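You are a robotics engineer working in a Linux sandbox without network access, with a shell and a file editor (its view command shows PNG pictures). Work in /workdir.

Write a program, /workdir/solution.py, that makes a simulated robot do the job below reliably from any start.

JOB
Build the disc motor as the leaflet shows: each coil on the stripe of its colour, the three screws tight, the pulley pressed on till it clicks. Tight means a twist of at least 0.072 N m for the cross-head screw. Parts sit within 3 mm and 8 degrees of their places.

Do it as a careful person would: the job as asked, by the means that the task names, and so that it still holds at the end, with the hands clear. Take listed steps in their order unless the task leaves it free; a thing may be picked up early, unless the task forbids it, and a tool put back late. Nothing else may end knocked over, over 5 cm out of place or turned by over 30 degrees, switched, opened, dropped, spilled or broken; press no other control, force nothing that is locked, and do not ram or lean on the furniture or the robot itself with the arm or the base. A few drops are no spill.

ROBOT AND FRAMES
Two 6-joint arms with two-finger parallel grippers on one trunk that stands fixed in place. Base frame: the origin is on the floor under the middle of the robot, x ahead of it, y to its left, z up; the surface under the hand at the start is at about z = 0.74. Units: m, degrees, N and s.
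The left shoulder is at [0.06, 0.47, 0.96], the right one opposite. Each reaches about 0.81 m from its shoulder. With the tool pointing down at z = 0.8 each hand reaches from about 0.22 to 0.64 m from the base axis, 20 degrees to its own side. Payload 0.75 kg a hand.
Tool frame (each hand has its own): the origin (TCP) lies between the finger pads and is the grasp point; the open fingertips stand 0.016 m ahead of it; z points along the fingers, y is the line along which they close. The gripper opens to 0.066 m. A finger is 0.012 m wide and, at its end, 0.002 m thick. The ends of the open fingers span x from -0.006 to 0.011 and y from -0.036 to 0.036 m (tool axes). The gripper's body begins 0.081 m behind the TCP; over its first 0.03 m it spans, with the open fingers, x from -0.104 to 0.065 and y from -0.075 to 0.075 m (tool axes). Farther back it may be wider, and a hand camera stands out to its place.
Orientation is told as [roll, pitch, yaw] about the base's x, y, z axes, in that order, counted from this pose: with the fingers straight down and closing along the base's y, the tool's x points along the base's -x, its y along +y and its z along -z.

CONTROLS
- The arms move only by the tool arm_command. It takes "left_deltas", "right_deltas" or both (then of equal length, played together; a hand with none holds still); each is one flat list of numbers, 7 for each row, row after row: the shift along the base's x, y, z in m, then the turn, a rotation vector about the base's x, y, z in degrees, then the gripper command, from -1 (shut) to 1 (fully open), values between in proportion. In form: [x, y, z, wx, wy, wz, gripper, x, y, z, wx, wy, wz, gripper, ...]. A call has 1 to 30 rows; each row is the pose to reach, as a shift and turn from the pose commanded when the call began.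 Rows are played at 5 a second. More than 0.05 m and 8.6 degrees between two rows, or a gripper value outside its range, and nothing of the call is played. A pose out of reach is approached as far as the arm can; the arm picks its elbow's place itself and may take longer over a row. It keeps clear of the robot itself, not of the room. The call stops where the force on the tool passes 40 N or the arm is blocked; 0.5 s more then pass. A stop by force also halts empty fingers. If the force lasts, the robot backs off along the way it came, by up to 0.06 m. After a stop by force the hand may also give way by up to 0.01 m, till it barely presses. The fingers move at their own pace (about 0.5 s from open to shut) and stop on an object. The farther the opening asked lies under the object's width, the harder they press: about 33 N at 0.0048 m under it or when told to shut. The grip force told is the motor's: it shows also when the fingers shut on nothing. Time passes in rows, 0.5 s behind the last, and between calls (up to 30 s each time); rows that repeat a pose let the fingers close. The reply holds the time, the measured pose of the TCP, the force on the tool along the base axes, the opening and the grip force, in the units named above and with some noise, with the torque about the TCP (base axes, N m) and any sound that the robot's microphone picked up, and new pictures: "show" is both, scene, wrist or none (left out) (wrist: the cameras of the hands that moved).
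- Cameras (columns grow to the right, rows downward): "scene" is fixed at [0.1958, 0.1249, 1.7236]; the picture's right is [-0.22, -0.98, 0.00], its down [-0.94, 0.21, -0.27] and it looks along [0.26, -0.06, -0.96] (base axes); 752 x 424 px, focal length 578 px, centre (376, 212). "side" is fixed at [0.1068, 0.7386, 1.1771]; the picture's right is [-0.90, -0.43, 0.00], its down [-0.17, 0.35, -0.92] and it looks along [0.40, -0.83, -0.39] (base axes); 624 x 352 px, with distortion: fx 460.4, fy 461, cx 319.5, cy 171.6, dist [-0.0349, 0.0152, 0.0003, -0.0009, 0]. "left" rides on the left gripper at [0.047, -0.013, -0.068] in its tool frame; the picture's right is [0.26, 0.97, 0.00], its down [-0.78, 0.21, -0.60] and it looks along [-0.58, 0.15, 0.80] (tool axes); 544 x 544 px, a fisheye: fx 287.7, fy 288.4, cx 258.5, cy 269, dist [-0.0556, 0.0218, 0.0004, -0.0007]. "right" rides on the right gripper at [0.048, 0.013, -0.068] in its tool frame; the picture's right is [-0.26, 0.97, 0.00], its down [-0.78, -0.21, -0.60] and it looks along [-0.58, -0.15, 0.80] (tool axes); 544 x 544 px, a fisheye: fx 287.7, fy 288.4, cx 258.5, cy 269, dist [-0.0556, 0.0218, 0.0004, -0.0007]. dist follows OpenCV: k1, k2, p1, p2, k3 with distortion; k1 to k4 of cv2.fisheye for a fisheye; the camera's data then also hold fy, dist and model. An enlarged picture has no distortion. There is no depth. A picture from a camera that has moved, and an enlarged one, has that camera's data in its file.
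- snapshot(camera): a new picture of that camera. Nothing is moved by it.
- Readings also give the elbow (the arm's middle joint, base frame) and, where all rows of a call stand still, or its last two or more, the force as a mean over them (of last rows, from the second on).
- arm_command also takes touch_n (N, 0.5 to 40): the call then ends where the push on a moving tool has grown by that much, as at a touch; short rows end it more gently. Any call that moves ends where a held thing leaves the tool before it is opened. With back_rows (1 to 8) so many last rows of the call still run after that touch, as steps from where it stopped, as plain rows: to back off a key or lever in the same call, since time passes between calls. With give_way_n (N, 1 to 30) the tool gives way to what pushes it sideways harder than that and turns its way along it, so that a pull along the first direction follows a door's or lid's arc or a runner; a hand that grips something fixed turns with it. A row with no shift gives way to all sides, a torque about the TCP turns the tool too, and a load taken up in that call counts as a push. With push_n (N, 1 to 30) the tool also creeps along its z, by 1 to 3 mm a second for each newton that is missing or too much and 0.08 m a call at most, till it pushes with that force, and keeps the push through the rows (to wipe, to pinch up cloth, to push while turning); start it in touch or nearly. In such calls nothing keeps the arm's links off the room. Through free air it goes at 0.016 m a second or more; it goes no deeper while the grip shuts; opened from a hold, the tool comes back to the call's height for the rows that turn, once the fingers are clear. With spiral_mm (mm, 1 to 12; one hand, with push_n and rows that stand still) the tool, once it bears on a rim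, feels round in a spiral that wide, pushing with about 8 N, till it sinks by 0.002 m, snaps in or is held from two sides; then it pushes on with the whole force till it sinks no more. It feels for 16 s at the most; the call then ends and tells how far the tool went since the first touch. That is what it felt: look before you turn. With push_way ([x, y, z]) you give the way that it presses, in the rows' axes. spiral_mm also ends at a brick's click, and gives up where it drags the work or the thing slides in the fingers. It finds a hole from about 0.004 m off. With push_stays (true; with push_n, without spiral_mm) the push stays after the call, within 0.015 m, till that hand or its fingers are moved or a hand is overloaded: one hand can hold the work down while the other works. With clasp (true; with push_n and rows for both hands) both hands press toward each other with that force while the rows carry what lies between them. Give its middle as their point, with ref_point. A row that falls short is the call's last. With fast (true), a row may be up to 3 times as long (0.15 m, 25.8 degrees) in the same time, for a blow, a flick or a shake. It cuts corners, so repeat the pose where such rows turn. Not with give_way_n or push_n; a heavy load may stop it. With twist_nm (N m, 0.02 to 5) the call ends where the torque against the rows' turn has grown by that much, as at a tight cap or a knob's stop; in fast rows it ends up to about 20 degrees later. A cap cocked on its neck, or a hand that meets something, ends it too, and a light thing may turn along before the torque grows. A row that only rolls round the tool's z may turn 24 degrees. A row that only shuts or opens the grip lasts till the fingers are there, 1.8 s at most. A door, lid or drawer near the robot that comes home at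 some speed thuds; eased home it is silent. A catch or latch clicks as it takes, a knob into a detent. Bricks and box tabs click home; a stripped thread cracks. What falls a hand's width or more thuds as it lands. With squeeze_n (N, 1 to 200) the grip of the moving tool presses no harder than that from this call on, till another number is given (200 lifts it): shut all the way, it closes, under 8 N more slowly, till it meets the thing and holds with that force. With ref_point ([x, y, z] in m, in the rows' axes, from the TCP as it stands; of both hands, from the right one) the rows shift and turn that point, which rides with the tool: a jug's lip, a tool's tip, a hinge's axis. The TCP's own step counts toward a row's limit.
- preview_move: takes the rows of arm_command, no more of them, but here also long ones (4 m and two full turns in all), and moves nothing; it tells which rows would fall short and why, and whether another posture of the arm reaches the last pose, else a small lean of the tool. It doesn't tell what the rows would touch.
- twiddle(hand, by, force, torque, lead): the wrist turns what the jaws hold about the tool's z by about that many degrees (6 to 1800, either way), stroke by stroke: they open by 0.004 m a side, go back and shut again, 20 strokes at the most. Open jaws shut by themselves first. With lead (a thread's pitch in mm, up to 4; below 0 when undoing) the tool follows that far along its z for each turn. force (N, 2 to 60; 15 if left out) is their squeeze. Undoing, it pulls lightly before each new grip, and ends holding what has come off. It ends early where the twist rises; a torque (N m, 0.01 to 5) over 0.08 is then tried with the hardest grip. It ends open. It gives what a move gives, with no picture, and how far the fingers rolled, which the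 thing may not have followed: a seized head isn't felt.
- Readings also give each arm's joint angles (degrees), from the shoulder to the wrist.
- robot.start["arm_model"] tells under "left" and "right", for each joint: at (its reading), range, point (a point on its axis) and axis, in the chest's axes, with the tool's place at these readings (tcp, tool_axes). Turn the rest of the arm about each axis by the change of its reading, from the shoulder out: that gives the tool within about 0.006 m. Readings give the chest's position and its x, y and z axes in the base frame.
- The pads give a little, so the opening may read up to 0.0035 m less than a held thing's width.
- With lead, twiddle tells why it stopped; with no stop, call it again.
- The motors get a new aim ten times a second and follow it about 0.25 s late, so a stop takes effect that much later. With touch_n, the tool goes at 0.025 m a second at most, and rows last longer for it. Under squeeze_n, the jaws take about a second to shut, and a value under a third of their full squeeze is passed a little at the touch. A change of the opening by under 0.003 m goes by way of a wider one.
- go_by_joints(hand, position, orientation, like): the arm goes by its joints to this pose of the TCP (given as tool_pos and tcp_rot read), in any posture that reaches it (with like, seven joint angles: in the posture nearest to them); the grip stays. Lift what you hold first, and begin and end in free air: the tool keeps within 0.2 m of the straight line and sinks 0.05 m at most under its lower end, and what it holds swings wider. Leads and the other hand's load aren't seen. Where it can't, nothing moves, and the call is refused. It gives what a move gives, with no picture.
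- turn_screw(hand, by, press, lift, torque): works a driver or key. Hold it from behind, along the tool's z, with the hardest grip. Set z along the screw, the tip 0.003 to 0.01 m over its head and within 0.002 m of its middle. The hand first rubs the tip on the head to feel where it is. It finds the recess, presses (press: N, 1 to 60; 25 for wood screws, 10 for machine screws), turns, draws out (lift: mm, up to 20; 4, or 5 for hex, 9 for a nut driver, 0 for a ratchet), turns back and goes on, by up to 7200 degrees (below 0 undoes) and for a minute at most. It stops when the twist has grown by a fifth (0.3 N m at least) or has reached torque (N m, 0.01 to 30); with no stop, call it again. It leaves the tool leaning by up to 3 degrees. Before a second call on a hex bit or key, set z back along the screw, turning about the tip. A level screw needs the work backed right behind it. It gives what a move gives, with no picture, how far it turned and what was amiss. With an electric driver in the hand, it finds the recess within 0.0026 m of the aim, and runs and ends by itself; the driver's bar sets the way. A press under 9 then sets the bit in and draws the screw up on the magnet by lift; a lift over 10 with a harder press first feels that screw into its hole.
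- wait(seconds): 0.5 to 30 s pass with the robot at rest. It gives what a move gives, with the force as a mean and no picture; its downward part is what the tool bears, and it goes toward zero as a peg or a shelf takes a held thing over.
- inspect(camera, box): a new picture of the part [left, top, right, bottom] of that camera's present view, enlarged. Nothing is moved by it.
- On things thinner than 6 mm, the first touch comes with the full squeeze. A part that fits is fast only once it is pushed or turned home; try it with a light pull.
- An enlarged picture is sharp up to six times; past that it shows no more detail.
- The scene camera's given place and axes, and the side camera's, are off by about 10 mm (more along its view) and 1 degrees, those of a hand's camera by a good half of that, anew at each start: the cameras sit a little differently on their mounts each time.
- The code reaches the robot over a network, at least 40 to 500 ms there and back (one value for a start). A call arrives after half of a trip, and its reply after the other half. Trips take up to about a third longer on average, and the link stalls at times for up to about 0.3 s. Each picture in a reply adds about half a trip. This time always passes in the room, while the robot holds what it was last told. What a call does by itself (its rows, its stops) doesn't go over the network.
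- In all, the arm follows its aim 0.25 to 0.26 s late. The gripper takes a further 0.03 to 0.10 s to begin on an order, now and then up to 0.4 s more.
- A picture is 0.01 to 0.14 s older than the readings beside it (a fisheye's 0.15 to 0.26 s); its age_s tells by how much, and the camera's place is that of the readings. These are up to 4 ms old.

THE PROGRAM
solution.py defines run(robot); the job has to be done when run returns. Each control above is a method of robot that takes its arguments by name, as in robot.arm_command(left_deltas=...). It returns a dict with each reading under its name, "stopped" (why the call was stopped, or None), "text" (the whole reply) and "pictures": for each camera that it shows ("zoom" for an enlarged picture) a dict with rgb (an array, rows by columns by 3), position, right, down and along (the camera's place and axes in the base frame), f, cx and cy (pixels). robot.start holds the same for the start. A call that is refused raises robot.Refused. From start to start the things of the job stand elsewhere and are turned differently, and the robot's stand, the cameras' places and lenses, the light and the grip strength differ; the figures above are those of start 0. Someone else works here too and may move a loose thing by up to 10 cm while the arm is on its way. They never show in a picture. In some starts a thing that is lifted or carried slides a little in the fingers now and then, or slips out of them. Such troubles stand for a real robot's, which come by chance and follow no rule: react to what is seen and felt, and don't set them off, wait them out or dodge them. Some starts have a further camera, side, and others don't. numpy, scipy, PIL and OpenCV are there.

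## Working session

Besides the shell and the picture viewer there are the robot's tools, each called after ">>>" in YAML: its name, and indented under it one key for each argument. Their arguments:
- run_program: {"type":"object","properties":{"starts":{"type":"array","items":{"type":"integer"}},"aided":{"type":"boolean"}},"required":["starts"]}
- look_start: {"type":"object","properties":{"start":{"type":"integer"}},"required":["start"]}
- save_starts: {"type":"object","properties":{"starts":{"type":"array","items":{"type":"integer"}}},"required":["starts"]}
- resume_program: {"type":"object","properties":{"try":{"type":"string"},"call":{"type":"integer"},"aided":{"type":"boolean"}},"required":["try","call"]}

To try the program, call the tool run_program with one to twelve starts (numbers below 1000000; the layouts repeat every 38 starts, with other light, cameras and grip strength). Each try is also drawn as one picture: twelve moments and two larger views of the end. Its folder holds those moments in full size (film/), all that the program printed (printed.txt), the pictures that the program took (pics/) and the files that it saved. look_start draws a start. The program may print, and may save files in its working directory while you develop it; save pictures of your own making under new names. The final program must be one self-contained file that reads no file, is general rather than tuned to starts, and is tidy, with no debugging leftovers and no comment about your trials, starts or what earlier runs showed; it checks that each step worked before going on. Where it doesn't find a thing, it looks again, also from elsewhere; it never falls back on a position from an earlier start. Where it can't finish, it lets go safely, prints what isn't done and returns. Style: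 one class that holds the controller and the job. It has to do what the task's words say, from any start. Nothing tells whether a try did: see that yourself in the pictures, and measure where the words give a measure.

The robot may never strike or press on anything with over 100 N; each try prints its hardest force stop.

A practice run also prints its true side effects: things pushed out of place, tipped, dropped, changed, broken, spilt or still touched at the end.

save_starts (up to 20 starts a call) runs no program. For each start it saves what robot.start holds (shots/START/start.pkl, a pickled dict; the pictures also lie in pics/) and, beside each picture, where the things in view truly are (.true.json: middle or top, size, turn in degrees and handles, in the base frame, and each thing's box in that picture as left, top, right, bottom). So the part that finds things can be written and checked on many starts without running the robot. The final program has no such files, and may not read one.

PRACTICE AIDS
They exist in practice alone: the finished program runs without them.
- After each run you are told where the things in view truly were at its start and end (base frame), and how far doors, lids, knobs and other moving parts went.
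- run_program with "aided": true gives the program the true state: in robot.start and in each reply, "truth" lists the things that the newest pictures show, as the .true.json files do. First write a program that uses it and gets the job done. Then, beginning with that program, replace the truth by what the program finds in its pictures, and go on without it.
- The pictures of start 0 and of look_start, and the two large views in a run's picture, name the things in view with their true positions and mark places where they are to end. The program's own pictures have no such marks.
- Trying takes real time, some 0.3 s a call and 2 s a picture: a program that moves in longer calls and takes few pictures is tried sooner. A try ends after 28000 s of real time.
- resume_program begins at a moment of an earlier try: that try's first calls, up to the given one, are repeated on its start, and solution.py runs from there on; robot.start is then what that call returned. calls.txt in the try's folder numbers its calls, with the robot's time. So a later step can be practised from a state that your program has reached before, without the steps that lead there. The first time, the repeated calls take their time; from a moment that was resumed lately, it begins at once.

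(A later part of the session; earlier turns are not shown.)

>>> run_program:
  starts: [26,27,28,29,30,31,32,33,34,35,36,37]

```text
start 26: the program ran to its end; ended at 1476 s after 666 calls; force stops 0; side effects: none; picture: runs/034_start26/film.png
truly, at the start (base frame, m): red coil middle [0.324, -0.053, 0.758], turned 117.0 degrees; yellow coil middle [0.642, 0.175, 0.749], turned 49.0 degrees; blue coil middle [0.317, -0.124, 0.758], turned 172.0 degrees; red coil middle [0.572, 0.119, 0.758], turned -149.0 degrees; yellow coil middle [0.588, 0.249, 0.749], turned 98.0 degrees; blue coil middle [0.471, 0.067, 0.758], turned -13.0 degrees; ball bearing middle [0.415, 0.045, 0.761], turned -90.0 degrees; ball bearing middle [0.355, 0.045, 0.761], turned -90.0 degrees; black magnet rotor middle [0.36, 0.14, 0.791], turned -15.0 degrees; brass spacer sleeve middle [0.406, -0.236, 0.755], turned -108.0 degrees; three-armed end plate middle [0.521, -0.26, 0.768], turned -90.0 degrees; cross-head screw middle [0.438, -0.221, 0.759], turned 13.0 degrees; cross-head screw middle [0.479, -0.165, 0.759], turned 62.0 degrees; orange pulley middle [0.297, 0.043, 0.753], turned -90.0 degrees; stubby screwdriver middle [0.365, -0.309, 0.797], turned -84.0 degrees; motor kit board middle [0.45, -0.07, 0.766], turned -90.0 degrees
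truly, at the end (base frame, m): red coil middle [0.491, -0.099, 0.77], turned -1.0 degrees; yellow coil middle [0.524, -0.08, 0.77], turned 59.0 degrees; blue coil middle [0.459, -0.079, 0.77], turned -61.0 degrees; red coil middle [0.493, -0.023, 0.77], turned 179.0 degrees; yellow coil middle [0.46, -0.041, 0.77], turned 59.0 degrees; blue coil middle [0.525, -0.042, 0.77], turned -61.0 degrees; ball bearing middle [0.428, 0.055, 0.761], turned -91.0 degrees; ball bearing middle [0.492, -0.061, 0.76], turned -122.0 degrees; black magnet rotor middle [0.492, -0.061, 0.798], turned -17.0 degrees; brass spacer sleeve middle [0.492, -0.061, 0.805], turned -14.0 degrees; three-armed end plate middle [0.508, -0.061, 0.814], turned -92.0 degrees; cross-head screw middle [0.556, -0.062, 0.809], turned -73.0 degrees; cross-head screw middle [0.459, -0.115, 0.814], turned -7.0 degrees; cross-head screw middle [0.461, -0.004, 0.812], turned -148.0 degrees; orange pulley middle [0.298, 0.046, 0.748], turned -83.0 degrees; motor kit board middle [0.461, -0.06, 0.766], turned -91.0 degrees
Setback: the screw at 120 degrees can't be made out
Setback: the screw at 120 degrees can't be made out
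Setback: no grip is found for the screw
RuntimeError: too many setbacks
real 4119 cpu 451 robot 1476 calls 666

start 27: the program ran to its end; ended at 1566 s after 810 calls; force stops 0; side effects: none; picture: runs/034_start27/film.png
truly, at the start (base frame, m): red coil middle [0.589, -0.205, 0.758], turned 31.0 degrees; yellow coil middle [0.65, 0.187, 0.749], turned -21.0 degrees; blue coil middle [0.396, 0.235, 0.749], turned -58.0 degrees; red coil middle [0.506, 0.025, 0.758], turned -29.0 degrees; yellow coil middle [0.32, 0.182, 0.749], turned 165.0 degrees; blue coil middle [0.55, 0.172, 0.756], turned 148.0 degrees; ball bearing middle [0.415, -0.005, 0.761], turned -90.0 degrees; ball bearing middle [0.355, -0.005, 0.761], turned -90.0 degrees; black magnet rotor middle [0.39, 0.095, 0.798], turned -90.0 degrees; brass spacer sleeve middle [0.299, -0.296, 0.749], turned -90.0 degrees; three-armed end plate middle [0.521, -0.31, 0.768], turned -90.0 degrees; cross-head screw middle [0.293, 0.029, 0.75], turned 178.0 degrees; cross-head screw middle [0.313, -0.202, 0.759], turned 104.0 degrees; orange pulley middle [0.305, -0.093, 0.755], turned -97.0 degrees; stubby screwdriver middle [0.365, -0.359, 0.797], turned -83.0 degrees; motor kit board middle [0.45, -0.12, 0.766], turned -90.0 degrees
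truly, at the end (base frame, m): red coil middle [0.479, -0.159, 0.77], turned -1.0 degrees; yellow coil middle [0.513, -0.141, 0.77], turned -121.0 degrees; blue coil middle [0.447, -0.14, 0.77], turned -61.0 degrees; red coil middle [0.481, -0.083, 0.77], turned -1.0 degrees; yellow coil middle [0.447, -0.102, 0.77], turned -121.0 degrees; blue coil middle [0.513, -0.103, 0.77], turned 119.0 degrees; ball bearing middle [0.48, -0.121, 0.817], turned -153.0 degrees; ball bearing middle [0.48, -0.121, 0.76], turned -115.0 degrees; black magnet rotor middle [0.48, -0.121, 0.798], turned -94.0 degrees; brass spacer sleeve middle [0.481, -0.121, 0.805], turned -2.0 degrees; three-armed end plate middle [0.496, -0.121, 0.814], turned -91.0 degrees; cross-head screw middle [0.447, -0.176, 0.809], turned 31.0 degrees; cross-head screw middle [0.544, -0.122, 0.809], turned -38.0 degrees; orange pulley middle [0.48, -0.121, 0.832], turned 132.0 degrees; stubby screwdriver middle [0.366, -0.359, 0.797], turned -80.0 degrees; motor base middle [0.47, -0.121, 0.78], turned -91.0 degrees
real 3787 cpu 227 robot 1565 calls 810

start 28: the program ran to its end; ended at 1660 s after 693 calls; force stops 0; side effects: none; picture: runs/034_start28/film.png
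truly, at the start (base frame, m): red coil middle [0.366, 0.241, 0.749], turned 152.0 degrees; yellow coil middle [0.603, 0.17, 0.749], turned 99.0 degrees; blue coil middle [0.6, 0.043, 0.755], turned 58.0 degrees; red coil middle [0.488, 0.243, 0.749], turned 30.0 degrees; yellow coil middle [0.485, 0.298, 0.749], turned -7.0 degrees; blue coil middle [0.406, -0.187, 0.758], turned -103.0 degrees; ball bearing middle [0.415, 0.045, 0.761], turned -90.0 degrees; ball bearing middle [0.355, 0.045, 0.761], turned -90.0 degrees; black magnet rotor middle [0.329, 0.154, 0.791], turned -91.0 degrees; brass spacer sleeve middle [0.3, -0.242, 0.749], turned 87.0 degrees; three-armed end plate middle [0.521, -0.26, 0.768], turned -90.0 degrees; cross-head screw middle [0.293, -0.033, 0.75], turned -144.0 degrees; cross-head screw middle [0.54, 0.023, 0.759], turned -84.0 degrees; cross-head screw middle [0.423, -0.289, 0.759], turned 5.0 degrees; orange pulley middle [0.301, 0.003, 0.754], turned -86.0 degrees; motor kit board middle [0.45, -0.07, 0.766], turned -90.0 degrees
truly, at the end (base frame, m): red coil middle [0.492, -0.022, 0.77], turned 179.0 degrees; yellow coil middle [0.524, -0.08, 0.77], turned 59.0 degrees; blue coil middle [0.525, -0.042, 0.77], turned 119.0 degrees; red coil middle [0.491, -0.098, 0.77], turned 179.0 degrees; yellow coil middle [0.459, -0.041, 0.77], turned -121.0 degrees; blue coil middle [0.458, -0.079, 0.77], turned -61.0 degrees; ball bearing middle [0.427, 0.055, 0.761], turned -91.0 degrees; ball bearing middle [0.492, -0.06, 0.76], turned -93.0 degrees; black magnet rotor middle [0.492, -0.061, 0.798], turned -124.0 degrees; brass spacer sleeve middle [0.492, -0.061, 0.805], turned -62.0 degrees; three-armed end plate middle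 [0.508, -0.06, 0.814], turned -91.0 degrees; cross-head screw middle [0.459, -0.115, 0.814], turned 167.0 degrees; cross-head screw middle [0.556, -0.061, 0.809], turned -113.0 degrees; cross-head screw middle [0.461, -0.004, 0.812], turned 36.0 degrees; orange pulley middle [0.305, 0.007, 0.752], turned -76.0 degrees; motor kit board middle [0.461, -0.06, 0.766], turned -91.0 degrees
Setback: the fingers missed the blue coil
Setback: the screw at 120 degrees can't be made out
Setback: the screw at 120 degrees can't be made out
Setback: no grip is found for the screw
RuntimeError: too many setbacks
real 4391 cpu 613 robot 1660 calls 693

start 29: the program ran to its end; ended at 2016 s after 852 calls; force stops 0; side effects: none; picture: runs/034_start29/film.png
truly, at the start (base frame, m): red coil middle [0.575, -0.024, 0.758], turned 165.0 degrees; yellow coil middle [0.608, 0.137, 0.752], turned 166.0 degrees; blue coil middle [0.515, 0.141, 0.749], turned 164.0 degrees; red coil middle [0.351, -0.11, 0.755], turned 152.0 degrees; yellow coil middle [0.461, 0.138, 0.749], turned 82.0 degrees; blue coil middle [0.402, 0.149, 0.749], turned 163.0 degrees; ball bearing middle [0.465, -0.055, 0.761], turned -90.0 degrees; ball bearing middle [0.405, -0.055, 0.761], turned -90.0 degrees; black magnet rotor middle [0.44, 0.045, 0.798], turned -90.0 degrees; brass spacer sleeve middle [0.4, -0.12, 0.755], turned -90.0 degrees; three-armed end plate middle [0.571, -0.36, 0.768], turned -90.0 degrees; cross-head screw middle [0.63, -0.211, 0.759], turned -138.0 degrees; cross-head screw middle [0.486, -0.274, 0.759], turned -120.0 degrees; cross-head screw middle [0.343, -0.267, 0.75], turned -162.0 degrees; orange pulley middle [0.353, -0.205, 0.754],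 turned -77.0 degrees; stubby screwdriver middle [0.415, -0.409, 0.797], turned -84.0 degrees
truly, at the end (base frame, m): red coil middle [0.534, -0.125, 0.77], turned 180.0 degrees; yellow coil middle [0.501, -0.144, 0.77], turned 60.0 degrees; blue coil middle [0.501, -0.181, 0.77], turned -61.0 degrees; red coil middle [0.533, -0.2, 0.77], turned 0.0 degrees; yellow coil middle [0.566, -0.182, 0.77], turned -120.0 degrees; blue coil middle [0.566, -0.144, 0.77], turned -60.0 degrees; ball bearing middle [0.468, -0.048, 0.761], turned -90.0 degrees; ball bearing middle [0.533, -0.163, 0.76], turned -106.0 degrees; black magnet rotor middle [0.533, -0.163, 0.798], turned -124.0 degrees; brass spacer sleeve middle [0.533, -0.163, 0.805], turned -96.0 degrees; three-armed end plate middle [0.55, -0.163, 0.814], turned -90.0 degrees; cross-head screw middle [0.598, -0.163, 0.809], turned 165.0 degrees; cross-head screw middle [0.502, -0.107, 0.809], turned -108.0 degrees; cross-head screw middle [0.501, -0.218, 0.814], turned -170.0 degrees; orange pulley middle [0.353, -0.204, 0.753], turned -75.0 degrees; motor base middle [0.524, -0.163, 0.78], turned -90.0 degrees
Setback: the screw at 120 degrees can't be made out
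Setback: the screw at 120 degrees can't be made out
Setback: the screw at 120 degrees can't be made out
Setback: the screw at 120 degrees can't be made out
Setback: no grip is found for the screw
RuntimeError: too many setbacks
real 4897 cpu 603 robot 2015 calls 852

start 30: the program ran to its end; ended at 2397 s after 1438 calls; force stops 0; side effects: motor driver is still touched; picture: runs/034_start30/film.png
truly, at the start (base frame, m): red coil middle [0.577, 0.261, 0.758], turned -113.0 degrees; yellow coil middle [0.375, 0.291, 0.749], turned -34.0 degrees; blue coil middle [0.524, 0.094, 0.758], turned -146.0 degrees; red coil middle [0.587, 0.182, 0.758], turned 1.0 degrees; yellow coil middle [0.46, 0.287, 0.749], turned -64.0 degrees; blue coil middle [0.6, 0.071, 0.755], turned 169.0 degrees; ball bearing middle [0.415, 0.095, 0.761], turned -90.0 degrees; ball bearing middle [0.355, 0.095, 0.761], turned -90.0 degrees; black magnet rotor middle [0.39, 0.195, 0.798], turned -90.0 degrees; brass spacer sleeve middle [0.476, 0.218, 0.755], turned 93.0 degrees; three-armed end plate middle [0.521, -0.21, 0.768], turned -90.0 degrees; cross-head screw middle [0.293, -0.114, 0.75], turned 2.0 degrees; cross-head screw middle [0.295, 0.155, 0.75], turned -101.0 degrees; cross-head screw middle [0.42, -0.127, 0.759], turned 97.0 degrees; orange pulley middle [0.374, -0.193, 0.757], turned -167.0 degrees; motor kit board middle [0.45, -0.02, 0.766], turned -90.0 degrees
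truly, at the end (base frame, m): red coil middle [0.519, -0.004, 0.77], turned 175.0 degrees; blue coil middle [0.482, -0.058, 0.77], turned 115.0 degrees; red coil middle [0.513, -0.08, 0.77], turned 175.0 degrees; yellow coil middle [0.485, -0.02, 0.77], turned -125.0 degrees; blue coil middle [0.55, -0.026, 0.77], turned 115.0 degrees; ball bearing middle [0.459, 0.078, 0.761], turned -94.0 degrees; ball bearing middle [0.516, -0.042, 0.76], turned -117.0 degrees; black magnet rotor middle [0.516, -0.042, 0.798], turned -56.0 degrees; brass spacer sleeve middle [0.516, -0.042, 0.805], turned 172.0 degrees; three-armed end plate middle [0.532, -0.043, 0.814], turned -95.0 degrees; cross-head screw middle [0.58, -0.047, 0.809], turned 79.0 degrees; cross-head screw middle [0.489, 0.016, 0.809], turned -121.0 degrees; cross-head screw middle [0.48, -0.094, 0.809], turned 14.0 degrees; orange pulley middle [0.396, -0.204, 0.757], turned -171.0 degrees; stubby screwdriver middle [0.409, -0.269, 0.838], turned -54.0 degrees; motor kit board middle [0.486, -0.039, 0.766], turned -94.0 degrees
Setback: the screw at 120 degrees can't be made out
Setback: the screw at 120 degrees can't be made out
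Setback: the screw at 120 degrees can't be made out
Setback: the screwdriver won't go into its holder
Setback: the right arm doesn't get where it should
Setback: the right arm doesn't get where it should
Setback: the right arm doesn't get where it should
Setback: the right arm doesn't get where it should
Setback: the right arm doesn't get where it should
Setback: the right arm doesn't get where it should
Setback: the right arm doesn't get where it should
Setback: the right arm doesn't get where it should
Setback: the right arm doesn't get where it should
Setback: the right arm doesn't get where it should
Setback: the right arm doesn't get where it should
Setback: the right arm doesn't get where it should
Setback: the right arm doesn't get where it should
Setback: the right arm doesn't get where it should
Setback: the right arm doesn't get where it should
Setback: the right arm doesn't get where it should
RuntimeError: too many setbacks
real 5595 cpu 205 robot 2397 calls 1438

start 31: the program ran to its end; ended at 1549 s after 731 calls; force stops 0; side effects: none; picture: runs/034_start31/film.png
truly, at the start (base frame, m): red coil middle [0.302, 0.235, 0.755], turned -50.0 degrees; yellow coil middle [0.424, 0.35, 0.749], turned 177.0 degrees; blue coil middle [0.615, 0.077, 0.753], turned -86.0 degrees; red coil middle [0.581, 0.163, 0.758], turned 78.0 degrees; yellow coil middle [0.614, 0.271, 0.753], turned 14.0 degrees; blue coil middle [0.494, 0.323, 0.755], turned 93.0 degrees; ball bearing middle [0.415, 0.145, 0.761], turned -90.0 degrees; ball bearing middle [0.355, 0.145, 0.761], turned -90.0 degrees; black magnet rotor middle [0.39, 0.245, 0.798], turned -90.0 degrees; brass spacer sleeve middle [0.295, 0.083, 0.746], turned -77.0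 degrees; three-armed end plate middle [0.521, -0.16, 0.768], turned -90.0 degrees; cross-head screw middle [0.387, -0.087, 0.759], turned -118.0 degrees; cross-head screw middle [0.52, -0.245, 0.759], turned 71.0 degrees; cross-head screw middle [0.576, -0.054, 0.759], turned 26.0 degrees; orange pulley middle [0.293, 0.129, 0.748], turned -93.0 degrees; stubby screwdriver middle [0.365, -0.209, 0.797], turned -83.0 degrees
truly, at the end (base frame, m): red coil middle [0.491, 0.065, 0.77], turned 180.0 degrees; yellow coil middle [0.458, 0.046, 0.77], turned 60.0 degrees; blue coil middle [0.524, 0.046, 0.77], turned 119.0 degrees; red coil middle [0.49, -0.011, 0.77], turned 0.0 degrees; yellow coil middle [0.523, 0.008, 0.77], turned 60.0 degrees; blue coil middle [0.458, 0.008, 0.77], turned -61.0 degrees; ball bearing middle [0.49, 0.028, 0.76], turned -91.0 degrees; ball bearing middle [0.365, 0.143, 0.761], turned -91.0 degrees; black magnet rotor middle [0.49, 0.028, 0.798], turned -69.0 degrees; brass spacer sleeve middle [0.49, 0.028, 0.805], turned -119.0 degrees; three-armed end plate middle [0.507, 0.027, 0.814], turned -90.0 degrees; cross-head screw middle [0.459, 0.083, 0.814], turned -103.0 degrees; cross-head screw middle [0.458, -0.028, 0.814], turned 90.0 degrees; cross-head screw middle [0.555, 0.027, 0.809], turned 16.0 degrees; orange pulley middle [0.293, 0.129, 0.748], turned -93.0 degrees; motor base middle [0.481, 0.027, 0.78], turned -90.0 degrees
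Setback: the screw at 0 degrees can't be made out
Setback: the screw at 0 degrees can't be made out
Setback: the screw at 0 degrees can't be made out
Setback: the screw at 0 degrees can't be made out
Setback: the screw at 0 degrees can't be made out
Setback: no grip is found for the screw
RuntimeError: too many setbacks
real 4235 cpu 540 robot 1549 calls 731

start 32: the program ran to its end; ended at 1630 s after 694 calls; force stops 0; side effects: none; picture: runs/034_start32/film.png
truly, at the start (base frame, m): red coil middle [0.64, 0.249, 0.749], turned 16.0 degrees; yellow coil middle [0.558, 0.035, 0.758], turned 150.0 degrees; blue coil middle [0.422, -0.181, 0.758], turned -73.0 degrees; red coil middle [0.435, 0.237, 0.749], turned -61.0 degrees; yellow coil middle [0.54, 0.254, 0.749], turned 62.0 degrees; blue coil middle [0.473, 0.14, 0.758], turned 128.0 degrees; ball bearing middle [0.415, 0.045, 0.761], turned -90.0 degrees; ball bearing middle [0.355, 0.045, 0.761], turned -90.0 degrees; black magnet rotor middle [0.39, 0.145, 0.798], turned -90.0 degrees; brass spacer sleeve middle [0.291, -0.213, 0.746], turned 133.0 degrees; three-armed end plate middle [0.521, -0.26, 0.768], turned -90.0 degrees; cross-head screw middle [0.598, -0.174, 0.75], turned 78.0 degrees; cross-head screw middle [0.292, 0.141, 0.75], turned -25.0 degrees; cross-head screw middle [0.403, -0.283, 0.759], turned 75.0 degrees; orange pulley middle [0.292, -0.083, 0.748], turned -180.0 degrees; stubby screwdriver middle [0.365, -0.308, 0.797], turned -84.0 degrees
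truly, at the end (base frame, m): red coil middle [0.496, -0.021, 0.77], turned -1.0 degrees; yellow coil middle [0.528, -0.079, 0.77], turned 59.0 degrees; blue coil middle [0.462, -0.077, 0.77], turned -61.0 degrees; red coil middle [0.494, -0.097, 0.77], turned 179.0 degrees; yellow coil middle [0.463, -0.039, 0.77], turned -121.0 degrees; blue coil middle [0.529, -0.041, 0.77], turned 119.0 degrees; ball bearing middle [0.431, 0.057, 0.761], turned -91.0 degrees; ball bearing middle [0.495, -0.059, 0.76], turned -72.0 degrees; black magnet rotor middle [0.495, -0.059, 0.798], turned -79.0 degrees; brass spacer sleeve middle [0.495, -0.059, 0.805], turned 28.0 degrees; three-armed end plate middle [0.512, -0.059, 0.814], turned -91.0 degrees; cross-head screw middle [0.465, -0.003, 0.812], turned -50.0 degrees; cross-head screw middle [0.559, -0.06, 0.809], turned -72.0 degrees; cross-head screw middle [0.462, -0.114, 0.814], turned 159.0 degrees; orange pulley middle [0.292, -0.083, 0.748], turned -180.0 degrees; motor base middle [0.486, -0.059, 0.78], turned -91.0 degrees
Setback: the screw at 120 degrees can't be made out
Setback: the screw at 120 degrees can't be made out
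Setback: no grip is found for the screw
Setback: no grip is found for the screw
RuntimeError: too many setbacks
real 4264 cpu 539 robot 1629 calls 694

start 33: the program ran to its end; ended at 1838 s after 1030 calls; force stops 0; side effects: none; picture: runs/034_start33/film.png
truly, at the start (base frame, m): red coil middle [0.331, 0.177, 0.754], turned 44.0 degrees; yellow coil middle [0.565, 0.012, 0.752], turned -81.0 degrees; blue coil middle [0.275, 0.044, 0.758], turned 157.0 degrees; red coil middle [0.427, 0.192, 0.749], turned -12.0 degrees; yellow coil middle [0.422, 0.068, 0.758], turned -87.0 degrees; blue coil middle [0.377, 0.145, 0.758], turned 0.0 degrees; ball bearing middle [0.365, -0.005, 0.761], turned -90.0 degrees; ball bearing middle [0.305, -0.005, 0.761], turned -90.0 degrees; black magnet rotor middle [0.523, 0.216, 0.782], turned -81.0 degrees; brass spacer sleeve middle [0.556, 0.128, 0.749], turned -95.0 degrees; three-armed end plate middle [0.471, -0.31, 0.768], turned -90.0 degrees; cross-head screw middle [0.325, 0.059, 0.759], turned -27.0 degrees; cross-head screw middle [0.539, -0.154, 0.759], turned 84.0 degrees; cross-head screw middle [0.358, 0.037, 0.759], turned 86.0 degrees; orange pulley middle [0.489, 0.041, 0.757], turned 52.0 degrees; motor kit board middle [0.4, -0.12, 0.766], turned -90.0 degrees
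truly, at the end (base frame, m): red coil middle [0.428, -0.156, 0.77], turned 0.0 degrees; yellow coil middle [0.396, -0.099, 0.77], turned 60.0 degrees; blue coil middle [0.395, -0.137, 0.77], turned -60.0 degrees; red coil middle [0.429, -0.08, 0.77], turned 180.0 degrees; yellow coil middle [0.461, -0.137, 0.77], turned -120.0 degrees; blue coil middle [0.461, -0.099, 0.77], turned -60.0 degrees; ball bearing middle [0.429, -0.118, 0.817], turned 148.0 degrees; ball bearing middle [0.428, -0.119, 0.76], turned -30.0 degrees; black magnet rotor middle [0.429, -0.119, 0.798], turned -49.0 degrees; brass spacer sleeve middle [0.428, -0.119, 0.805], turned -157.0 degrees; three-armed end plate middle [0.445, -0.118, 0.814], turned -90.0 degrees; cross-head screw middle [0.397, -0.063, 0.809], turned -77.0 degrees; cross-head screw middle [0.492, -0.119, 0.809], turned -24.0 degrees; cross-head screw middle [0.396, -0.174, 0.809], turned 46.0 degrees; orange pulley middle [0.429, -0.119, 0.832], turned 63.0 degrees; stubby screwdriver middle [0.315, -0.357, 0.797], turned -89.0 degrees
Setback: the fingers missed the yellow coil
Setback: the rotor slipped out of the fingers
Setback: the fingers missed the sleeve
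Setback: no grip is found for the sleeve
Setback: the screw at 0 degrees can't be made out
Setback: the screw at 0 degrees can't be made out
Setback: the screw at 0 degrees can't be made out
Setback: the screw at 0 degrees can't be made out
real 4108 cpu 337 robot 1838 calls 1030

start 34: the program ran to its end; ended at 3534 s after 2002 calls; force stops 0; side effects: none; picture: runs/034_start34/film.png
truly, at the start (base frame, m): red coil middle [0.334, 0.155, 0.758], turned 56.0 degrees; yellow coil middle [0.601, 0.247, 0.749], turned 90.0 degrees; blue coil middle [0.292, 0.005, 0.749], turned 151.0 degrees; red coil middle [0.451, 0.14, 0.758], turned -128.0 degrees; yellow coil middle [0.301, 0.062, 0.755], turned -39.0 degrees; blue coil middle [0.616, -0.103, 0.752], turned 86.0 degrees; ball bearing middle [0.415, 0.045, 0.761], turned -90.0 degrees; ball bearing middle [0.355, 0.045, 0.761], turned -90.0 degrees; black magnet rotor middle [0.446, 0.243, 0.782], turned -155.0 degrees; brass spacer sleeve middle [0.385, -0.189, 0.755], turned -64.0 degrees; three-armed end plate middle [0.521, -0.26, 0.768], turned -90.0 degrees; cross-head screw middle [0.293, -0.136, 0.75], turned -100.0 degrees; cross-head screw middle [0.329, -0.14, 0.759], turned -47.0 degrees; cross-head screw middle [0.577, -0.019, 0.759], turned -178.0 degrees; orange pulley middle [0.314, -0.242, 0.757], turned -103.0 degrees; stubby screwdriver middle [0.365, -0.309, 0.797], turned -84.0 degrees
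truly, at the end (base frame, m): red coil middle [0.465, -0.088, 0.77], turned 2.0 degrees; yellow coil middle [0.498, -0.068, 0.77], turned 61.0 degrees; blue coil middle [0.432, -0.07, 0.77], turned 121.0 degrees; red coil middle [0.463, -0.012, 0.77], turned 2.0 degrees; yellow coil middle [0.431, -0.032, 0.77], turned -118.0 degrees; blue coil middle [0.497, -0.03, 0.77], turned 122.0 degrees; ball bearing middle [0.465, -0.049, 0.817], turned -62.0 degrees; ball bearing middle [0.464, -0.05, 0.76], turned -97.0 degrees; black magnet rotor middle [0.465, -0.05, 0.798], turned -63.0 degrees; brass spacer sleeve middle [0.464, -0.049, 0.805], turned -24.0 degrees; three-armed end plate middle [0.481, -0.049, 0.814], turned -88.0 degrees; cross-head screw middle [0.431, 0.005, 0.809], turned 163.0 degrees; cross-head screw middle [0.434, -0.106, 0.809], turned -105.0 degrees; cross-head screw middle [0.528, -0.048, 0.809], turned 125.0 degrees; orange pulley middle [0.465, -0.05, 0.832], turned -23.0 degrees; stubby screwdriver middle [0.359, -0.292, 0.797], turned -89.0 degrees
Setback: the screw at 120 degrees can't be made out
Setback: the screwdriver won't go into its holder
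real 7945 cpu 288 robot 3534 calls 2002

start 35: the program ran to its end; ended at 1606 s after 859 calls; force stops 0; side effects: none; picture: runs/034_start35/film.png
truly, at the start (base frame, m): red coil middle [0.616, 0.098, 0.753], turned -133.0 degrees; yellow coil middle [0.566, 0.223, 0.755], turned 88.0 degrees; blue coil middle [0.352, 0.001, 0.758], turned -90.0 degrees; red coil middle [0.529, 0.151, 0.758], turned -61.0 degrees; yellow coil middle [0.282, 0.053, 0.749], turned -173.0 degrees; blue coil middle [0.504, 0.229, 0.749], turned -90.0 degrees; ball bearing middle [0.415, 0.045, 0.761], turned -90.0 degrees; ball bearing middle [0.355, 0.045, 0.761], turned -90.0 degrees; black magnet rotor middle [0.39, 0.145, 0.798], turned -90.0 degrees; brass spacer sleeve middle [0.604, -0.147, 0.746], turned 83.0 degrees; three-armed end plate middle [0.521, -0.26, 0.768], turned -90.0 degrees; cross-head screw middle [0.444, -0.329, 0.759], turned 57.0 degrees; cross-head screw middle [0.582, -0.089, 0.759], turned 6.0 degrees; cross-head screw middle [0.292, -0.142, 0.75], turned 61.0 degrees; orange pulley middle [0.294, -0.096, 0.748], turned 81.0 degrees; stubby screwdriver middle [0.365, -0.309, 0.797], turned -84.0 degrees
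truly, at the end (base frame, m): red coil middle [0.483, -0.031, 0.77], turned 179.0 degrees; yellow coil middle [0.515, -0.088, 0.77], turned -121.0 degrees; blue coil middle [0.449, -0.087, 0.77], turned -61.0 degrees; red coil middle [0.481, -0.106, 0.77], turned 179.0 degrees; yellow coil middle [0.449, -0.049, 0.77], turned -121.0 degrees; blue coil middle [0.515, -0.05, 0.77], turned -61.0 degrees; ball bearing middle [0.482, -0.068, 0.817], turned -91.0 degrees; ball bearing middle [0.482, -0.069, 0.76], turned -107.0 degrees; black magnet rotor middle [0.482, -0.069, 0.798], turned -80.0 degrees; brass spacer sleeve middle [0.482, -0.069, 0.805], turned 100.0 degrees; three-armed end plate middle [0.498, -0.069, 0.814], turned -91.0 degrees; cross-head screw middle [0.546, -0.069, 0.809], turned -105.0 degrees; cross-head screw middle [0.449, -0.123, 0.809], turned -10.0 degrees; orange pulley middle [0.482, -0.069, 0.832], turned 115.0 degrees; stubby screwdriver middle [0.366, -0.305, 0.797], turned -84.0 degrees
Setback: the screw at 120 degrees can't be made out
real 4125 cpu 218 robot 1606 calls 859

start 36: the program ran to its end; ended at 1695 s after 744 calls; force stops 0; side effects: motor rotor is still touched; picture: runs/034_start36/film.png
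truly, at the start (base frame, m): red coil middle [0.537, 0.159, 0.758], turned -63.0 degrees; yellow coil middle [0.278, 0.114, 0.758], turned 165.0 degrees; blue coil middle [0.417, 0.052, 0.758], turned 52.0 degrees; red coil middle [0.547, -0.137, 0.756], turned -42.0 degrees; yellow coil middle [0.504, 0.045, 0.758], turned 107.0 degrees; blue coil middle [0.488, 0.186, 0.758], turned -173.0 degrees; ball bearing middle [0.365, 0.045, 0.761], turned -90.0 degrees; ball bearing middle [0.305, 0.045, 0.761], turned -90.0 degrees; black magnet rotor middle [0.326, 0.232, 0.782], turned -42.0 degrees; brass spacer sleeve middle [0.521, -0.235, 0.755], turned -135.0 degrees; three-armed end plate middle [0.471, -0.26, 0.768], turned -90.0 degrees; cross-head screw middle [0.275, -0.271, 0.759], turned 15.0 degrees; cross-head screw middle [0.359, -0.176, 0.759], turned 167.0 degrees; cross-head screw middle [0.273, -0.134, 0.759], turned -133.0 degrees; orange pulley middle [0.539, -0.016, 0.757], turned 7.0 degrees; stubby screwdriver middle [0.315, -0.309, 0.797], turned -84.0 degrees
truly, at the end (base frame, m): red coil middle [0.427, -0.034, 0.77], turned -1.0 degrees; yellow coil middle [0.46, -0.09, 0.77], turned 60.0 degrees; blue coil middle [0.395, -0.091, 0.77], turned -59.0 degrees; red coil middle [0.428, -0.11, 0.77], turned 0.0 degrees; yellow coil middle [0.394, -0.053, 0.77], turned 60.0 degrees; blue coil middle [0.46, -0.052, 0.77], turned 120.0 degrees; ball bearing middle [0.363, 0.043, 0.761], turned -90.0 degrees; ball bearing middle [0.427, -0.072, 0.76], turned -150.0 degrees; black magnet rotor middle [0.428, -0.07, 0.799], turned -2.0 degrees; brass spacer sleeve middle [0.428, -0.07, 0.806], turned -150.0 degrees; three-armed end plate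 middle [0.444, -0.071, 0.814], turned -89.0 degrees; cross-head screw middle [0.491, -0.071, 0.809], turned 75.0 degrees; cross-head screw middle [0.395, -0.016, 0.809], turned 143.0 degrees; cross-head screw middle [0.396, -0.127, 0.814], turned -165.0 degrees; orange pulley middle [0.544, -0.019, 0.755], turned 17.0 degrees; motor base middle [0.418, -0.072, 0.78], turned -90.0 degrees
Setback: the screw at 120 degrees can't be made out
Setback: the screw at 240 degrees can't be made out
Setback: no grip is found for the screw
Setback: the left arm doesn't get where it should
Setback: the left arm doesn't get where it should
Setback: the left arm doesn't get where it should
Setback: the left arm doesn't get where it should
Setback: the left arm doesn't get where it should
Setback: the left arm doesn't get where it should
Setback: the left arm doesn't get where it should
Setback: the left arm doesn't get where it should
Setback: the left arm doesn't get where it should
Setback: the left arm doesn't get where it should
Setback: the left arm doesn't get where it should
Setback: the left arm doesn't get where it should
Setback: the left arm doesn't get where it should
Setback: the left arm doesn't get where it should
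RuntimeError: too many setbacks
real 5743 cpu 814 robot 1695 calls 744

start 37: the program ran to its end; ended at 1601 s after 696 calls; force stops 0; side effects: none; picture: runs/034_start37/film.png
truly, at the start (base frame, m): red coil middle [0.588, 0.241, 0.749], turned 26.0 degrees; yellow coil middle [0.528, 0.263, 0.749], turned 105.0 degrees; blue coil middle [0.286, 0.157, 0.752], turned 74.0 degrees; red coil middle [0.646, 0.209, 0.749], turned -41.0 degrees; yellow coil middle [0.353, 0.24, 0.749], turned -66.0 degrees; blue coil middle [0.588, -0.106, 0.758], turned -65.0 degrees; ball bearing middle [0.415, 0.045, 0.761], turned -90.0 degrees; ball bearing middle [0.355, 0.045, 0.761], turned -90.0 degrees; black magnet rotor middle [0.456, 0.137, 0.791], turned 7.0 degrees; brass spacer sleeve middle [0.586, -0.177, 0.755], turned -67.0 degrees; three-armed end plate middle [0.521, -0.26, 0.768], turned -90.0 degrees; cross-head screw middle [0.313, 0.08, 0.759], turned 163.0 degrees; cross-head screw middle [0.426, -0.236, 0.759], turned 166.0 degrees; cross-head screw middle [0.297, -0.13, 0.75], turned 173.0 degrees; orange pulley middle [0.358, 0.127, 0.757], turned 143.0 degrees; stubby screwdriver middle [0.365, -0.309, 0.797], turned -84.0 degrees
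truly, at the end (base frame, m): red coil middle [0.478, -0.108, 0.77], turned 179.0 degrees; yellow coil middle [0.511, -0.089, 0.77], turned 59.0 degrees; blue coil middle [0.512, -0.052, 0.77], turned -61.0 degrees; red coil middle [0.479, -0.032, 0.77], turned -1.0 degrees; yellow coil middle [0.446, -0.05, 0.77], turned -121.0 degrees; blue coil middle [0.445, -0.089, 0.77], turned 119.0 degrees; ball bearing middle [0.415, 0.046, 0.761], turned -91.0 degrees; ball bearing middle [0.479, -0.07, 0.76], turned -136.0 degrees; black magnet rotor middle [0.478, -0.07, 0.798], turned 91.0 degrees; brass spacer sleeve middle [0.478, -0.07, 0.805], turned -54.0 degrees; three-armed end plate middle [0.495, -0.07, 0.814], turned -91.0 degrees; cross-head screw middle [0.447, -0.014, 0.811], turned 39.0 degrees; cross-head screw middle [0.543, -0.071, 0.809], turned -121.0 degrees; cross-head screw middle [0.446, -0.125, 0.814], turned 167.0 degrees; orange pulley middle [0.359, 0.129, 0.757], turned 143.0 degrees; motor base middle [0.469, -0.07, 0.78], turned -91.0 degrees
Setback: the fingers missed the bearing
Setback: the screw at 120 degrees can't be made out
Setback: the screw at 120 degrees can't be made out
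Setback: the screw at 120 degrees can't be made out
Setback: no grip is found for the screw
RuntimeError: too many setbacks
real 4096 cpu 509 robot 1600 calls 696
```

```bash
cd /workdir; for s in 26 31; do echo == $s; sed -n '/ fan /,$p' runs/034_start$s/notes.txt | grep -v 'settle\|at head' | cut -c1-150 | awk '/SETBACK/{c++} c<3' | tail -48; done
```

```text
== 26
583 t1069  lug 0.14 234 [-1.67  2.81 -0.17]
583 t1069  head 0.07 86 [1.12 0.18 0.71] [-0.67  1.66  0.13]
584 t1071 SETBACK RuntimeError("the screw at 120 degrees can't be made out") 
584 t1071 CHECKPOINT 
584 t1071 fan right 4 150 300 4.1
586 t1075  work 0.1 0.1 373 [ 0.22  0.34 -1.15 -0.07  0.19  0.44]
586 t1075  work 0.12 0.15 376 [-1.32 -2.39 -7.57  1.8   0.21 -0.89]
587 t1075  lug 0.14 254 [ 1.28 -0.75  0.02]
587 t1075  head 0.07 137 [5.87 0.21 0.61] [-1.32 -2.39 -7.57]
588 t1078 SETBACK RuntimeError("the screw at 120 degrees can't be made out") 
588 t1078 CHECKPOINT 
592 t1089 found screw [130.  27.   4.] [ 0.77 -0.03 -0.63]
592 t1089 CHECKPOINT 
592 t1089 PLAN screw right 60.69 [130.  27.   4.] tilt 129 w 5 [  31.  -11.   31.   34.   45. -135.] [ -2.  -7.  19.   8. 100.  25.] [  95. -380.   -3
595 t1109 examine 2 screw right 0.01 129 [ 1.14  0.1  -2.46] [ 0.76 -0.13 -0.64]
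595 t1109 examine 0.8 screw right 0.02 129 [ 2.    3.08 -0.9 ] [ 0.81 -0.15 -0.56]
595 t1109 examine 3.0 screw right 0.12 142 [-4.59 -1.55 -3.56] [ 0.  0. -1.]
595 t1109 CHECKPOINT 
599 t1118 found screw [ 27. 255.   2.] [ 0.05 -0.93  0.36]
599 t1118 CHECKPOINT 
599 t1118 PLAN screw left 11.71 [ 27. 255.   2.] tilt 68 w 9.2 [ -39.  -17.   35.   13.   85. -133.] [-38. -28.  56. -58.  54. -77.] the screw at 120 
602 t1133 examine 2 screw left 0.22 152 [ 0.03 -4.04  3.33] [ 0.03 -0.8   0.59]
602 t1133 examine 0.8 screw left 0.21 154 [-0.92 -2.5   1.78] [ 0.09 -0.81  0.58]
602 t1133 examine 3.0 screw left 0.21 120 [-0.13 -2.43 -0.72] [-0.15  0.79 -0.59]
602 t1133 CHECKPOINT 
606 t1142 found screw [-73. 230.   9.] [-0.  0.  1.]
606 t1142 CHECKPOINT 
606 t1142 PLAN screw left 1.91 [-73. 230.   9.] tilt 0 w 9.2 [-34. -39.  77. -22.  57. 120.] [-53. -31.  48.   4.  51.  -6.] the screw at 120 degrees
608 t1147 examine 2 screw left 0.21 159 [ 1.02 -1.45 -0.54] [-0. -0.  1.]
608 t1147 examine 0.8 screw left 0.22 157 [ 1.54 -1.13  0.02] [0. 0. 1.]
608 t1147 examine 3.0 screw left 0.25 158 [2.02 0.3  0.05] [-0.07 -0.18  0.98]
608 t1147 CHECKPOINT 
612 t1158 found screw [-73. 228.   9.] [-0.  0.  1.]
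612 t1158 CHECKPOINT 
612 t1158 PLAN screw left 2.09 [-73. 228.   9.] tilt 0 w 9.2 [-34. -39.  77. -22.  57. 119.] [-53. -31.  48.   4.  51.  -6.] the screw at 120 degrees
614 t1162 examine 2 screw left 0.21 163 [ 0.48 -0.01 -0.45] [-0. -0.  1.]
614 t1162 examine 0.8 screw left 0.22 160 [ 0.54  0.07 -0.25] [0. 0. 1.]
614 t1162 examine 3.0 screw left 0.25 158 [2.83 2.32 1.63] [-0.16 -0.15  0.98]
614 t1162 CHECKPOINT 
619 t1176 found screw [50. 82.  1.] [-0.58  0.11  0.81]
619 t1176 CHECKPOINT 
619 t1176 PLAN screw left 7.09 [50. 82.  1.] tilt 36 w 9.2 [-45. -20.  41.  -3.  45. 114.] [-53. -34.  56.   5.  42.  -8.] the screw at 120 degrees
621 t1203 examine 2 screw left 0.17 143 [-1.6  -0.07 -4.05] [-0.61 -0.04  0.79]
621 t1203 examine 0.8 screw left 0.21 160 [0.89 4.56 0.53] [-0.59  0.28  0.76]
621 t1203 examine 3.0 screw left 0.34 139 [ 4.02 17.86 37.22] [0.04 0.47 0.88]
621 t1203 CHECKPOINT 
627 t1220 found screw [ 87. 259.  -4.] [-0.46 -0.74  0.5 ]
627 t1220 CHECKPOINT 
== 31
556 t1035  lug 0.74 174 [ 0.41  0.64 -0.37]
556 t1035  head 0.79 99 [1.35 0.2  0.59] [ 2.23 -1.43  0.01]
556 t1035 screw 0 1.35 10.38 10.38 0
561 t1046  stroke 90 7.9 33.5 0.03 [ 0.96 -0.98  2.32]
563 t1050  lug 0.53 147 [ 0.82 -1.22 -0.33]
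563 t1050  head 0.75 92 [1.14 0.67 0.55] [ 2.65 -3.28  0.04]
563 t1050 screw 1 1.14 15.66 5.29 0
567 t1059  stroke 90 7.6 32.9 0.04 [ 0.11 -1.07  2.42]
569 t1063  lug 0.51 149 [-0.07 -0.25 -0.68]
569 t1063  head 0.74 92 [0.98 0.67 0.5 ] [ 1.76 -2.32 -0.31]
569 t1063 screw 2 0.98 17.07 1.4 0
573 t1072  stroke 90 7.9 33.0 -0.06 [ 0.24 -1.58  2.89]
575 t1076  lug 0.57 142 [ 0.15  0.1  -0.68]
575 t1076  head 0.76 92 [0.76 0.68 0.51] [ 1.97 -1.97 -0.31]
575 t1076 screw 3 0.76 17.0 -0.06 0
579 t1083  stroke 60 7.8 33.1 -0.02 [ 0.56 -0.98  2.62]
581 t1087  lug 0.55 144 [-0.25 -0.07 -0.48]
581 t1087  head 0.75 94 [0.56 0.69 0.56] [ 1.57 -2.14 -0.11]
581 t1087 screw 4 0.56 43.23 26.23 0
585 t1094  stroke 60 7.8 33.1 -0.03 [ 0.99 -0.83  2.31]
587 t1098  lug 0.53 141 [-0.32  0.77 -0.55]
587 t1098  head 0.69 92 [0.38 0.5  0.19] [ 1.51 -1.29 -0.18]
587 t1098 screw 5 0.38 -22.87 23.89 0
591 t1105  stroke 60 7.7 33.4 -0.05 [ 0.5  -0.2   2.64]
593 t1109  lug 0.48 141 [-0.32  0.56 -0.55]
593 t1109  head 0.67 94 [0.36 0.29 0.46] [ 1.5  -1.51 -0.18]
593 t1109 screw 6 0.36 14.19 37.06 0
597 t1116  stroke 60 7.5 32.5 -0.1 [ 0.86 -0.85  2.44]
599 t1120  lug 0.51 145 [-1.52  0.18  0.12]
599 t1120  head 0.73 94 [0.   0.56 0.3 ] [ 0.3  -1.89  0.49]
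599 t1120 screw 7 0.0 42.14 27.95 0
602 t1126  stroke 60 6.9 32.6 0.07 [1.46 0.87 1.74]
604 t1129  lug 0.43 136 [ 2.57 -1.3  -0.32]
604 t1129  head 0.73 93 [0.01 1.59 0.63] [ 1.82 -2.07  0.37]
604 t1129 screw 8 0.01 -1.15 -43.28 0
608 t1135 STOP/SOUND arm_command stopped in row 5 (left hand): the held thing left the tool; the commanded pose is now the measured one []
609 t1136  stroke 60 0.0 25.7 -0.13 [-4.11 -3.82  5.14]
611 t1140  lug 0.3 152 [ 2.95 -1.49 -0.25]
611 t1140  head 0.65 93 [0.43 1.47 1.22] [ 1.82 -2.07  0.37]
611 t1140 screw 9 0.43 -0.62 0.52 0
615 t1148  stroke 60 0.1 25.7 0.05 [-2.36 -3.14  2.69]
617 t1151  lug 0.34 168 [ 5.   -1.98 -0.78]
617 t1151  head 0.47 93 [0.62 0.65 2.78] [ 1.82 -2.07  0.37]
617 t1151 screw 10 0.62 19.11 19.73 0
621 t1157 STOP/SOUND arm_command stopped in row 5 (left hand): the held thing left the tool; the commanded pose is now the measured one []
622 t1158  stroke 60 0.0 25.3 -0.08 [-4.34 -4.29  7.32]
624 t1163  lug 0.41 165 [ 3.83 -2.38 -0.43]
624 t1163  head 0.33 93 [0.96 0.69 0.68] [ 1.82 -2.07  0.37]
```

```bash
cd /workdir && for s in 26 28 32 35; do echo == $s; sed -n '/ fan /,$p' runs/034_start$s/notes.txt | awk '/made out/{print; exit} {print}' | grep -v 'settle' | cut -c1-150 | tail -19; done; grep -h ' fan ' runs/034_*/notes.txt | cut -d' ' -f3- | sort | uniq -c | sort -k3,3 -k4,4n | head -60
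```

```text
== 26
557 t1030  work 0.6 0.69 370 [-0.67  1.66  0.13  0.38 -0.1  -0.98]
558 t1030  lug 0.54 252 [-0.33  0.06 -0.73]
558 t1030  head 0.63 136 [5.34 0.34 0.58] [-1.    1.71 -0.59]
558 t1030 screw 0 5.34 19.49 19.49 0
561 t1034  at head [ 0.99 -0.52 -0.38]
564 t1040  stroke 300 8.1 32.5 -0.02 [ 0.55  0.47 -0.18]
568 t1045  lug 0.5 246 [-0.28  0.19 -0.43]
568 t1045  head 0.55 135 [4.32 0.3  0.57] [-0.95  1.84 -0.3 ]
568 t1045 screw 1 4.32 -10.95 -30.44 0
568 t1045  at head [0.02 0.21 0.66]
571 t1051  stroke 300 7.6 33.2 -0.01 [ 0.21 -0.6   0.97]
575 t1057  lug 0.52 248 [-0.11  0.2  -0.42]
575 t1057  head 0.55 135 [3.76 0.28 0.48] [-0.78  1.85 -0.29]
575 t1057 screw 2 3.76 -36.71 -25.75 0
576 t1058  at head [0.31 0.32 0.82]
579 t1064  stroke 300 7.9 32.7 -0.08 [ 0.69 -0.06  0.92]
583 t1069  lug 0.14 234 [-1.67  2.81 -0.17]
583 t1069  head 0.07 86 [1.12 0.18 0.71] [-0.67  1.66  0.13]
584 t1071 SETBACK RuntimeError("the screw at 120 degrees can't be made out") 
== 28
588 t1211  lug 0.56 260 [-0.08 -0.33 -0.59]
588 t1211  head 0.69 104 [-0.06  0.03  0.57] [ 0.45 -0.14  0.26]
588 t1211 screw 27 -0.06 -23.61 -0.92 2
589 t1213 CHECKPOINT 
589 t1213 fan right 4 150 300 4.37
591 t1221  work 0.68 0.76 377 [ 0.1   0.87  0.81 -0.09 -0.1  -0.8 ]
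592 t1221  lug 0.64 241 [-0.24  0.19 -0.79]
592 t1221  head 0.68 137 [5.39 0.17 0.5 ] [-0.14  1.06  0.01]
592 t1221 screw 0 5.39 12.29 12.29 0
595 t1226  at head [1.09 0.15 1.85]
598 t1232  stroke 300 7.7 31.7 -0.03 [0.89 0.11 1.06]
602 t1238  lug 0.61 248 [ 0.23  0.32 -0.49]
602 t1238  head 0.68 136 [4.46 0.07 0.38] [0.34 1.19 0.32]
602 t1238 screw 1 4.46 -25.13 -37.41 0
603 t1240  at head [-0.13  0.27  0.38]
606 t1245  stroke 300 8.1 32.3 -0.01 [-0.12 -1.17  0.2 ]
610 t1251  lug 0.18 223 [-3.5   3.1   0.04]
610 t1251  head 0.15 48 [-0.66  0.32  0.76] [0.1  0.87 0.81]
611 t1253 SETBACK RuntimeError("the screw at 120 degrees can't be made out") 
== 32
578 t1186  work 0.71 0.76 383 [ 1.84  0.62  0.59 -0.03  0.4  -0.19]
579 t1186  lug 0.66 236 [-0.38  0.14 -0.75]
579 t1186  head 0.73 136 [5.58 0.14 0.05] [ 1.46  0.76 -0.16]
579 t1186 screw 0 5.58 14.95 14.95 0
581 t1190  at head [-0.2   0.28  1.04]
584 t1196  stroke 300 8.1 33.4 -0.03 [-0.63  0.6   0.75]
588 t1202  lug 0.65 255 [ 0.1  -0.08 -0.29]
588 t1202  head 0.7 135 [4.61 0.17 0.13] [1.94 0.54 0.3 ]
588 t1202 screw 1 4.61 -26.0 -40.95 0
588 t1202  at head [-0.37  0.33  1.66]
591 t1208  stroke 300 7.7 33.1 -0.04 [-1.01  0.34  1.28]
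595 t1214  lug 0.61 262 [ 1.98  1.84 -0.62]
595 t1214  head 0.66 136 [3.99 0.11 0.07] [ 3.82  2.46 -0.03]
595 t1214 screw 2 3.99 37.76 -26.24 0
597 t1217  at head [-0.55  0.56  0.06]
600 t1224  stroke 300 7.9 33.1 -0.03 [-1.41  0.05  0.  ]
604 t1230  lug 0.12 167 [-2.36  2.34  0.01]
604 t1230  head 0.06 64 [2.54 0.14 0.17] [1.84 0.62 0.59]
605 t1232 SETBACK RuntimeError("the screw at 120 degrees can't be made out") 
== 35
598 t1173  lug 0.62 249 [-0.68 -0.35 -0.14]
598 t1173  head 0.69 135 [0.67 0.11 0.35] [-2.29  0.6   0.27]
598 t1173 screw 7 0.67 10.37 -28.42 0
601 t1177  at head [0.45 0.15 1.67]
602 t1180  stroke 140 7.8 27.9 -0.11 [ 1.01 -0.15  2.06]
604 t1183  lug 0.58 236 [0.04 0.17 0.02]
604 t1183  head 0.67 135 [0.27 0.04 0.44] [-1.58  1.12  0.44]
604 t1183 screw 8 0.27 -29.59 -39.96 0
607 t1187  at head [ 0.46 -0.13  1.43]
608 t1190 STOP/SOUND arm_command stopped in row 11 (right hand): the held thing left the tool; the commanded pose is now the measured one []
609 t1190  stroke 140 0.0 21.7 0.01 [ 4.7  -5.96  2.31]
611 t1193  lug 0.49 208 [-0.51  0.95 -0.56]
611 t1193  head 0.72 87 [0.55 0.17 0.46] [-2.13  1.9  -0.15]
611 t1193 screw 9 0.55 -26.37 3.22 0
615 t1199  at head [-0.58 -0.5   3.4 ]
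616 t1202  stroke 140 7.1 27.9 -0.01 [-0.19 -2.67  4.8 ]
618 t1205  lug 0.21 291 [2.83 2.65 0.27]
618 t1205  head 0.1 136 [1.13 0.29 1.25] [-1.61  0.95  0.41]
619 t1207 SETBACK RuntimeError("the screw at 120 degrees can't be made out") 
      1 fan left 4 150 300 2.79
      1 fan left 4 150 300 3.83
      1 fan left 4 150 300 4.05
      1 fan left 4 150 300 4.86
      1 fan left 4 150 300 6.91
      1 fan left 32 50 100 8.45
      1 fan left 38 40 90 10.84
      1 fan left 44 40 90 10.88
      1 fan left 44 40 90 10.94
      1 fan left 44 40 90 11.03
      1 fan left 44 40 90 11.04
      1 fan right 0 150 300 1.14
      2 fan right 0 150 300 1.08
      4 fan right 0 150 300 1.07
      1 fan right 4 150 300 1.53
      1 fan right 4 150 300 1.59
      1 fan right 4 150 300 1.61
      1 fan right 4 150 300 1.67
      1 fan right 4 150 300 1.72
      1 fan right 4 150 300 1.84
      1 fan right 4 150 300 1.94
      1 fan right 4 150 300 1.96
      1 fan right 4 150 300 2.88
      1 fan right 4 150 300 3.21
      1 fan right 4 150 300 3.41
      1 fan right 4 150 300 3.82
      1 fan right 4 150 300 3.94
      1 fan right 4 150 300 3.98
      1 fan right 4 150 300 4.01
      1 fan right 4 150 300 4.06
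      1 fan right 4 150 300 4.1
      1 fan right 4 150 300 4.12
      1 fan right 4 150 300 4.25
      1 fan right 4 150 300 4.37
      1 fan right 4 150 300 4.42
      1 fan right 4 150 300 4.43
      1 fan right 4 150 300 4.61
      2 fan right 4 150 300 1.6
      2 fan right 4 150 300 4.34
      3 fan right 4 150 300 1.56
      1 fan right 26 50 100 8.4
      1 fan right 32 40 90 8.83
      1 fan right 32 50 100 8.6
      1 fan right 32 50 100 9.0
      1 fan right 32 50 90 8.97
      2 fan right 32 50 100 8.97
      1 fan right 38 40 80 11.02
```

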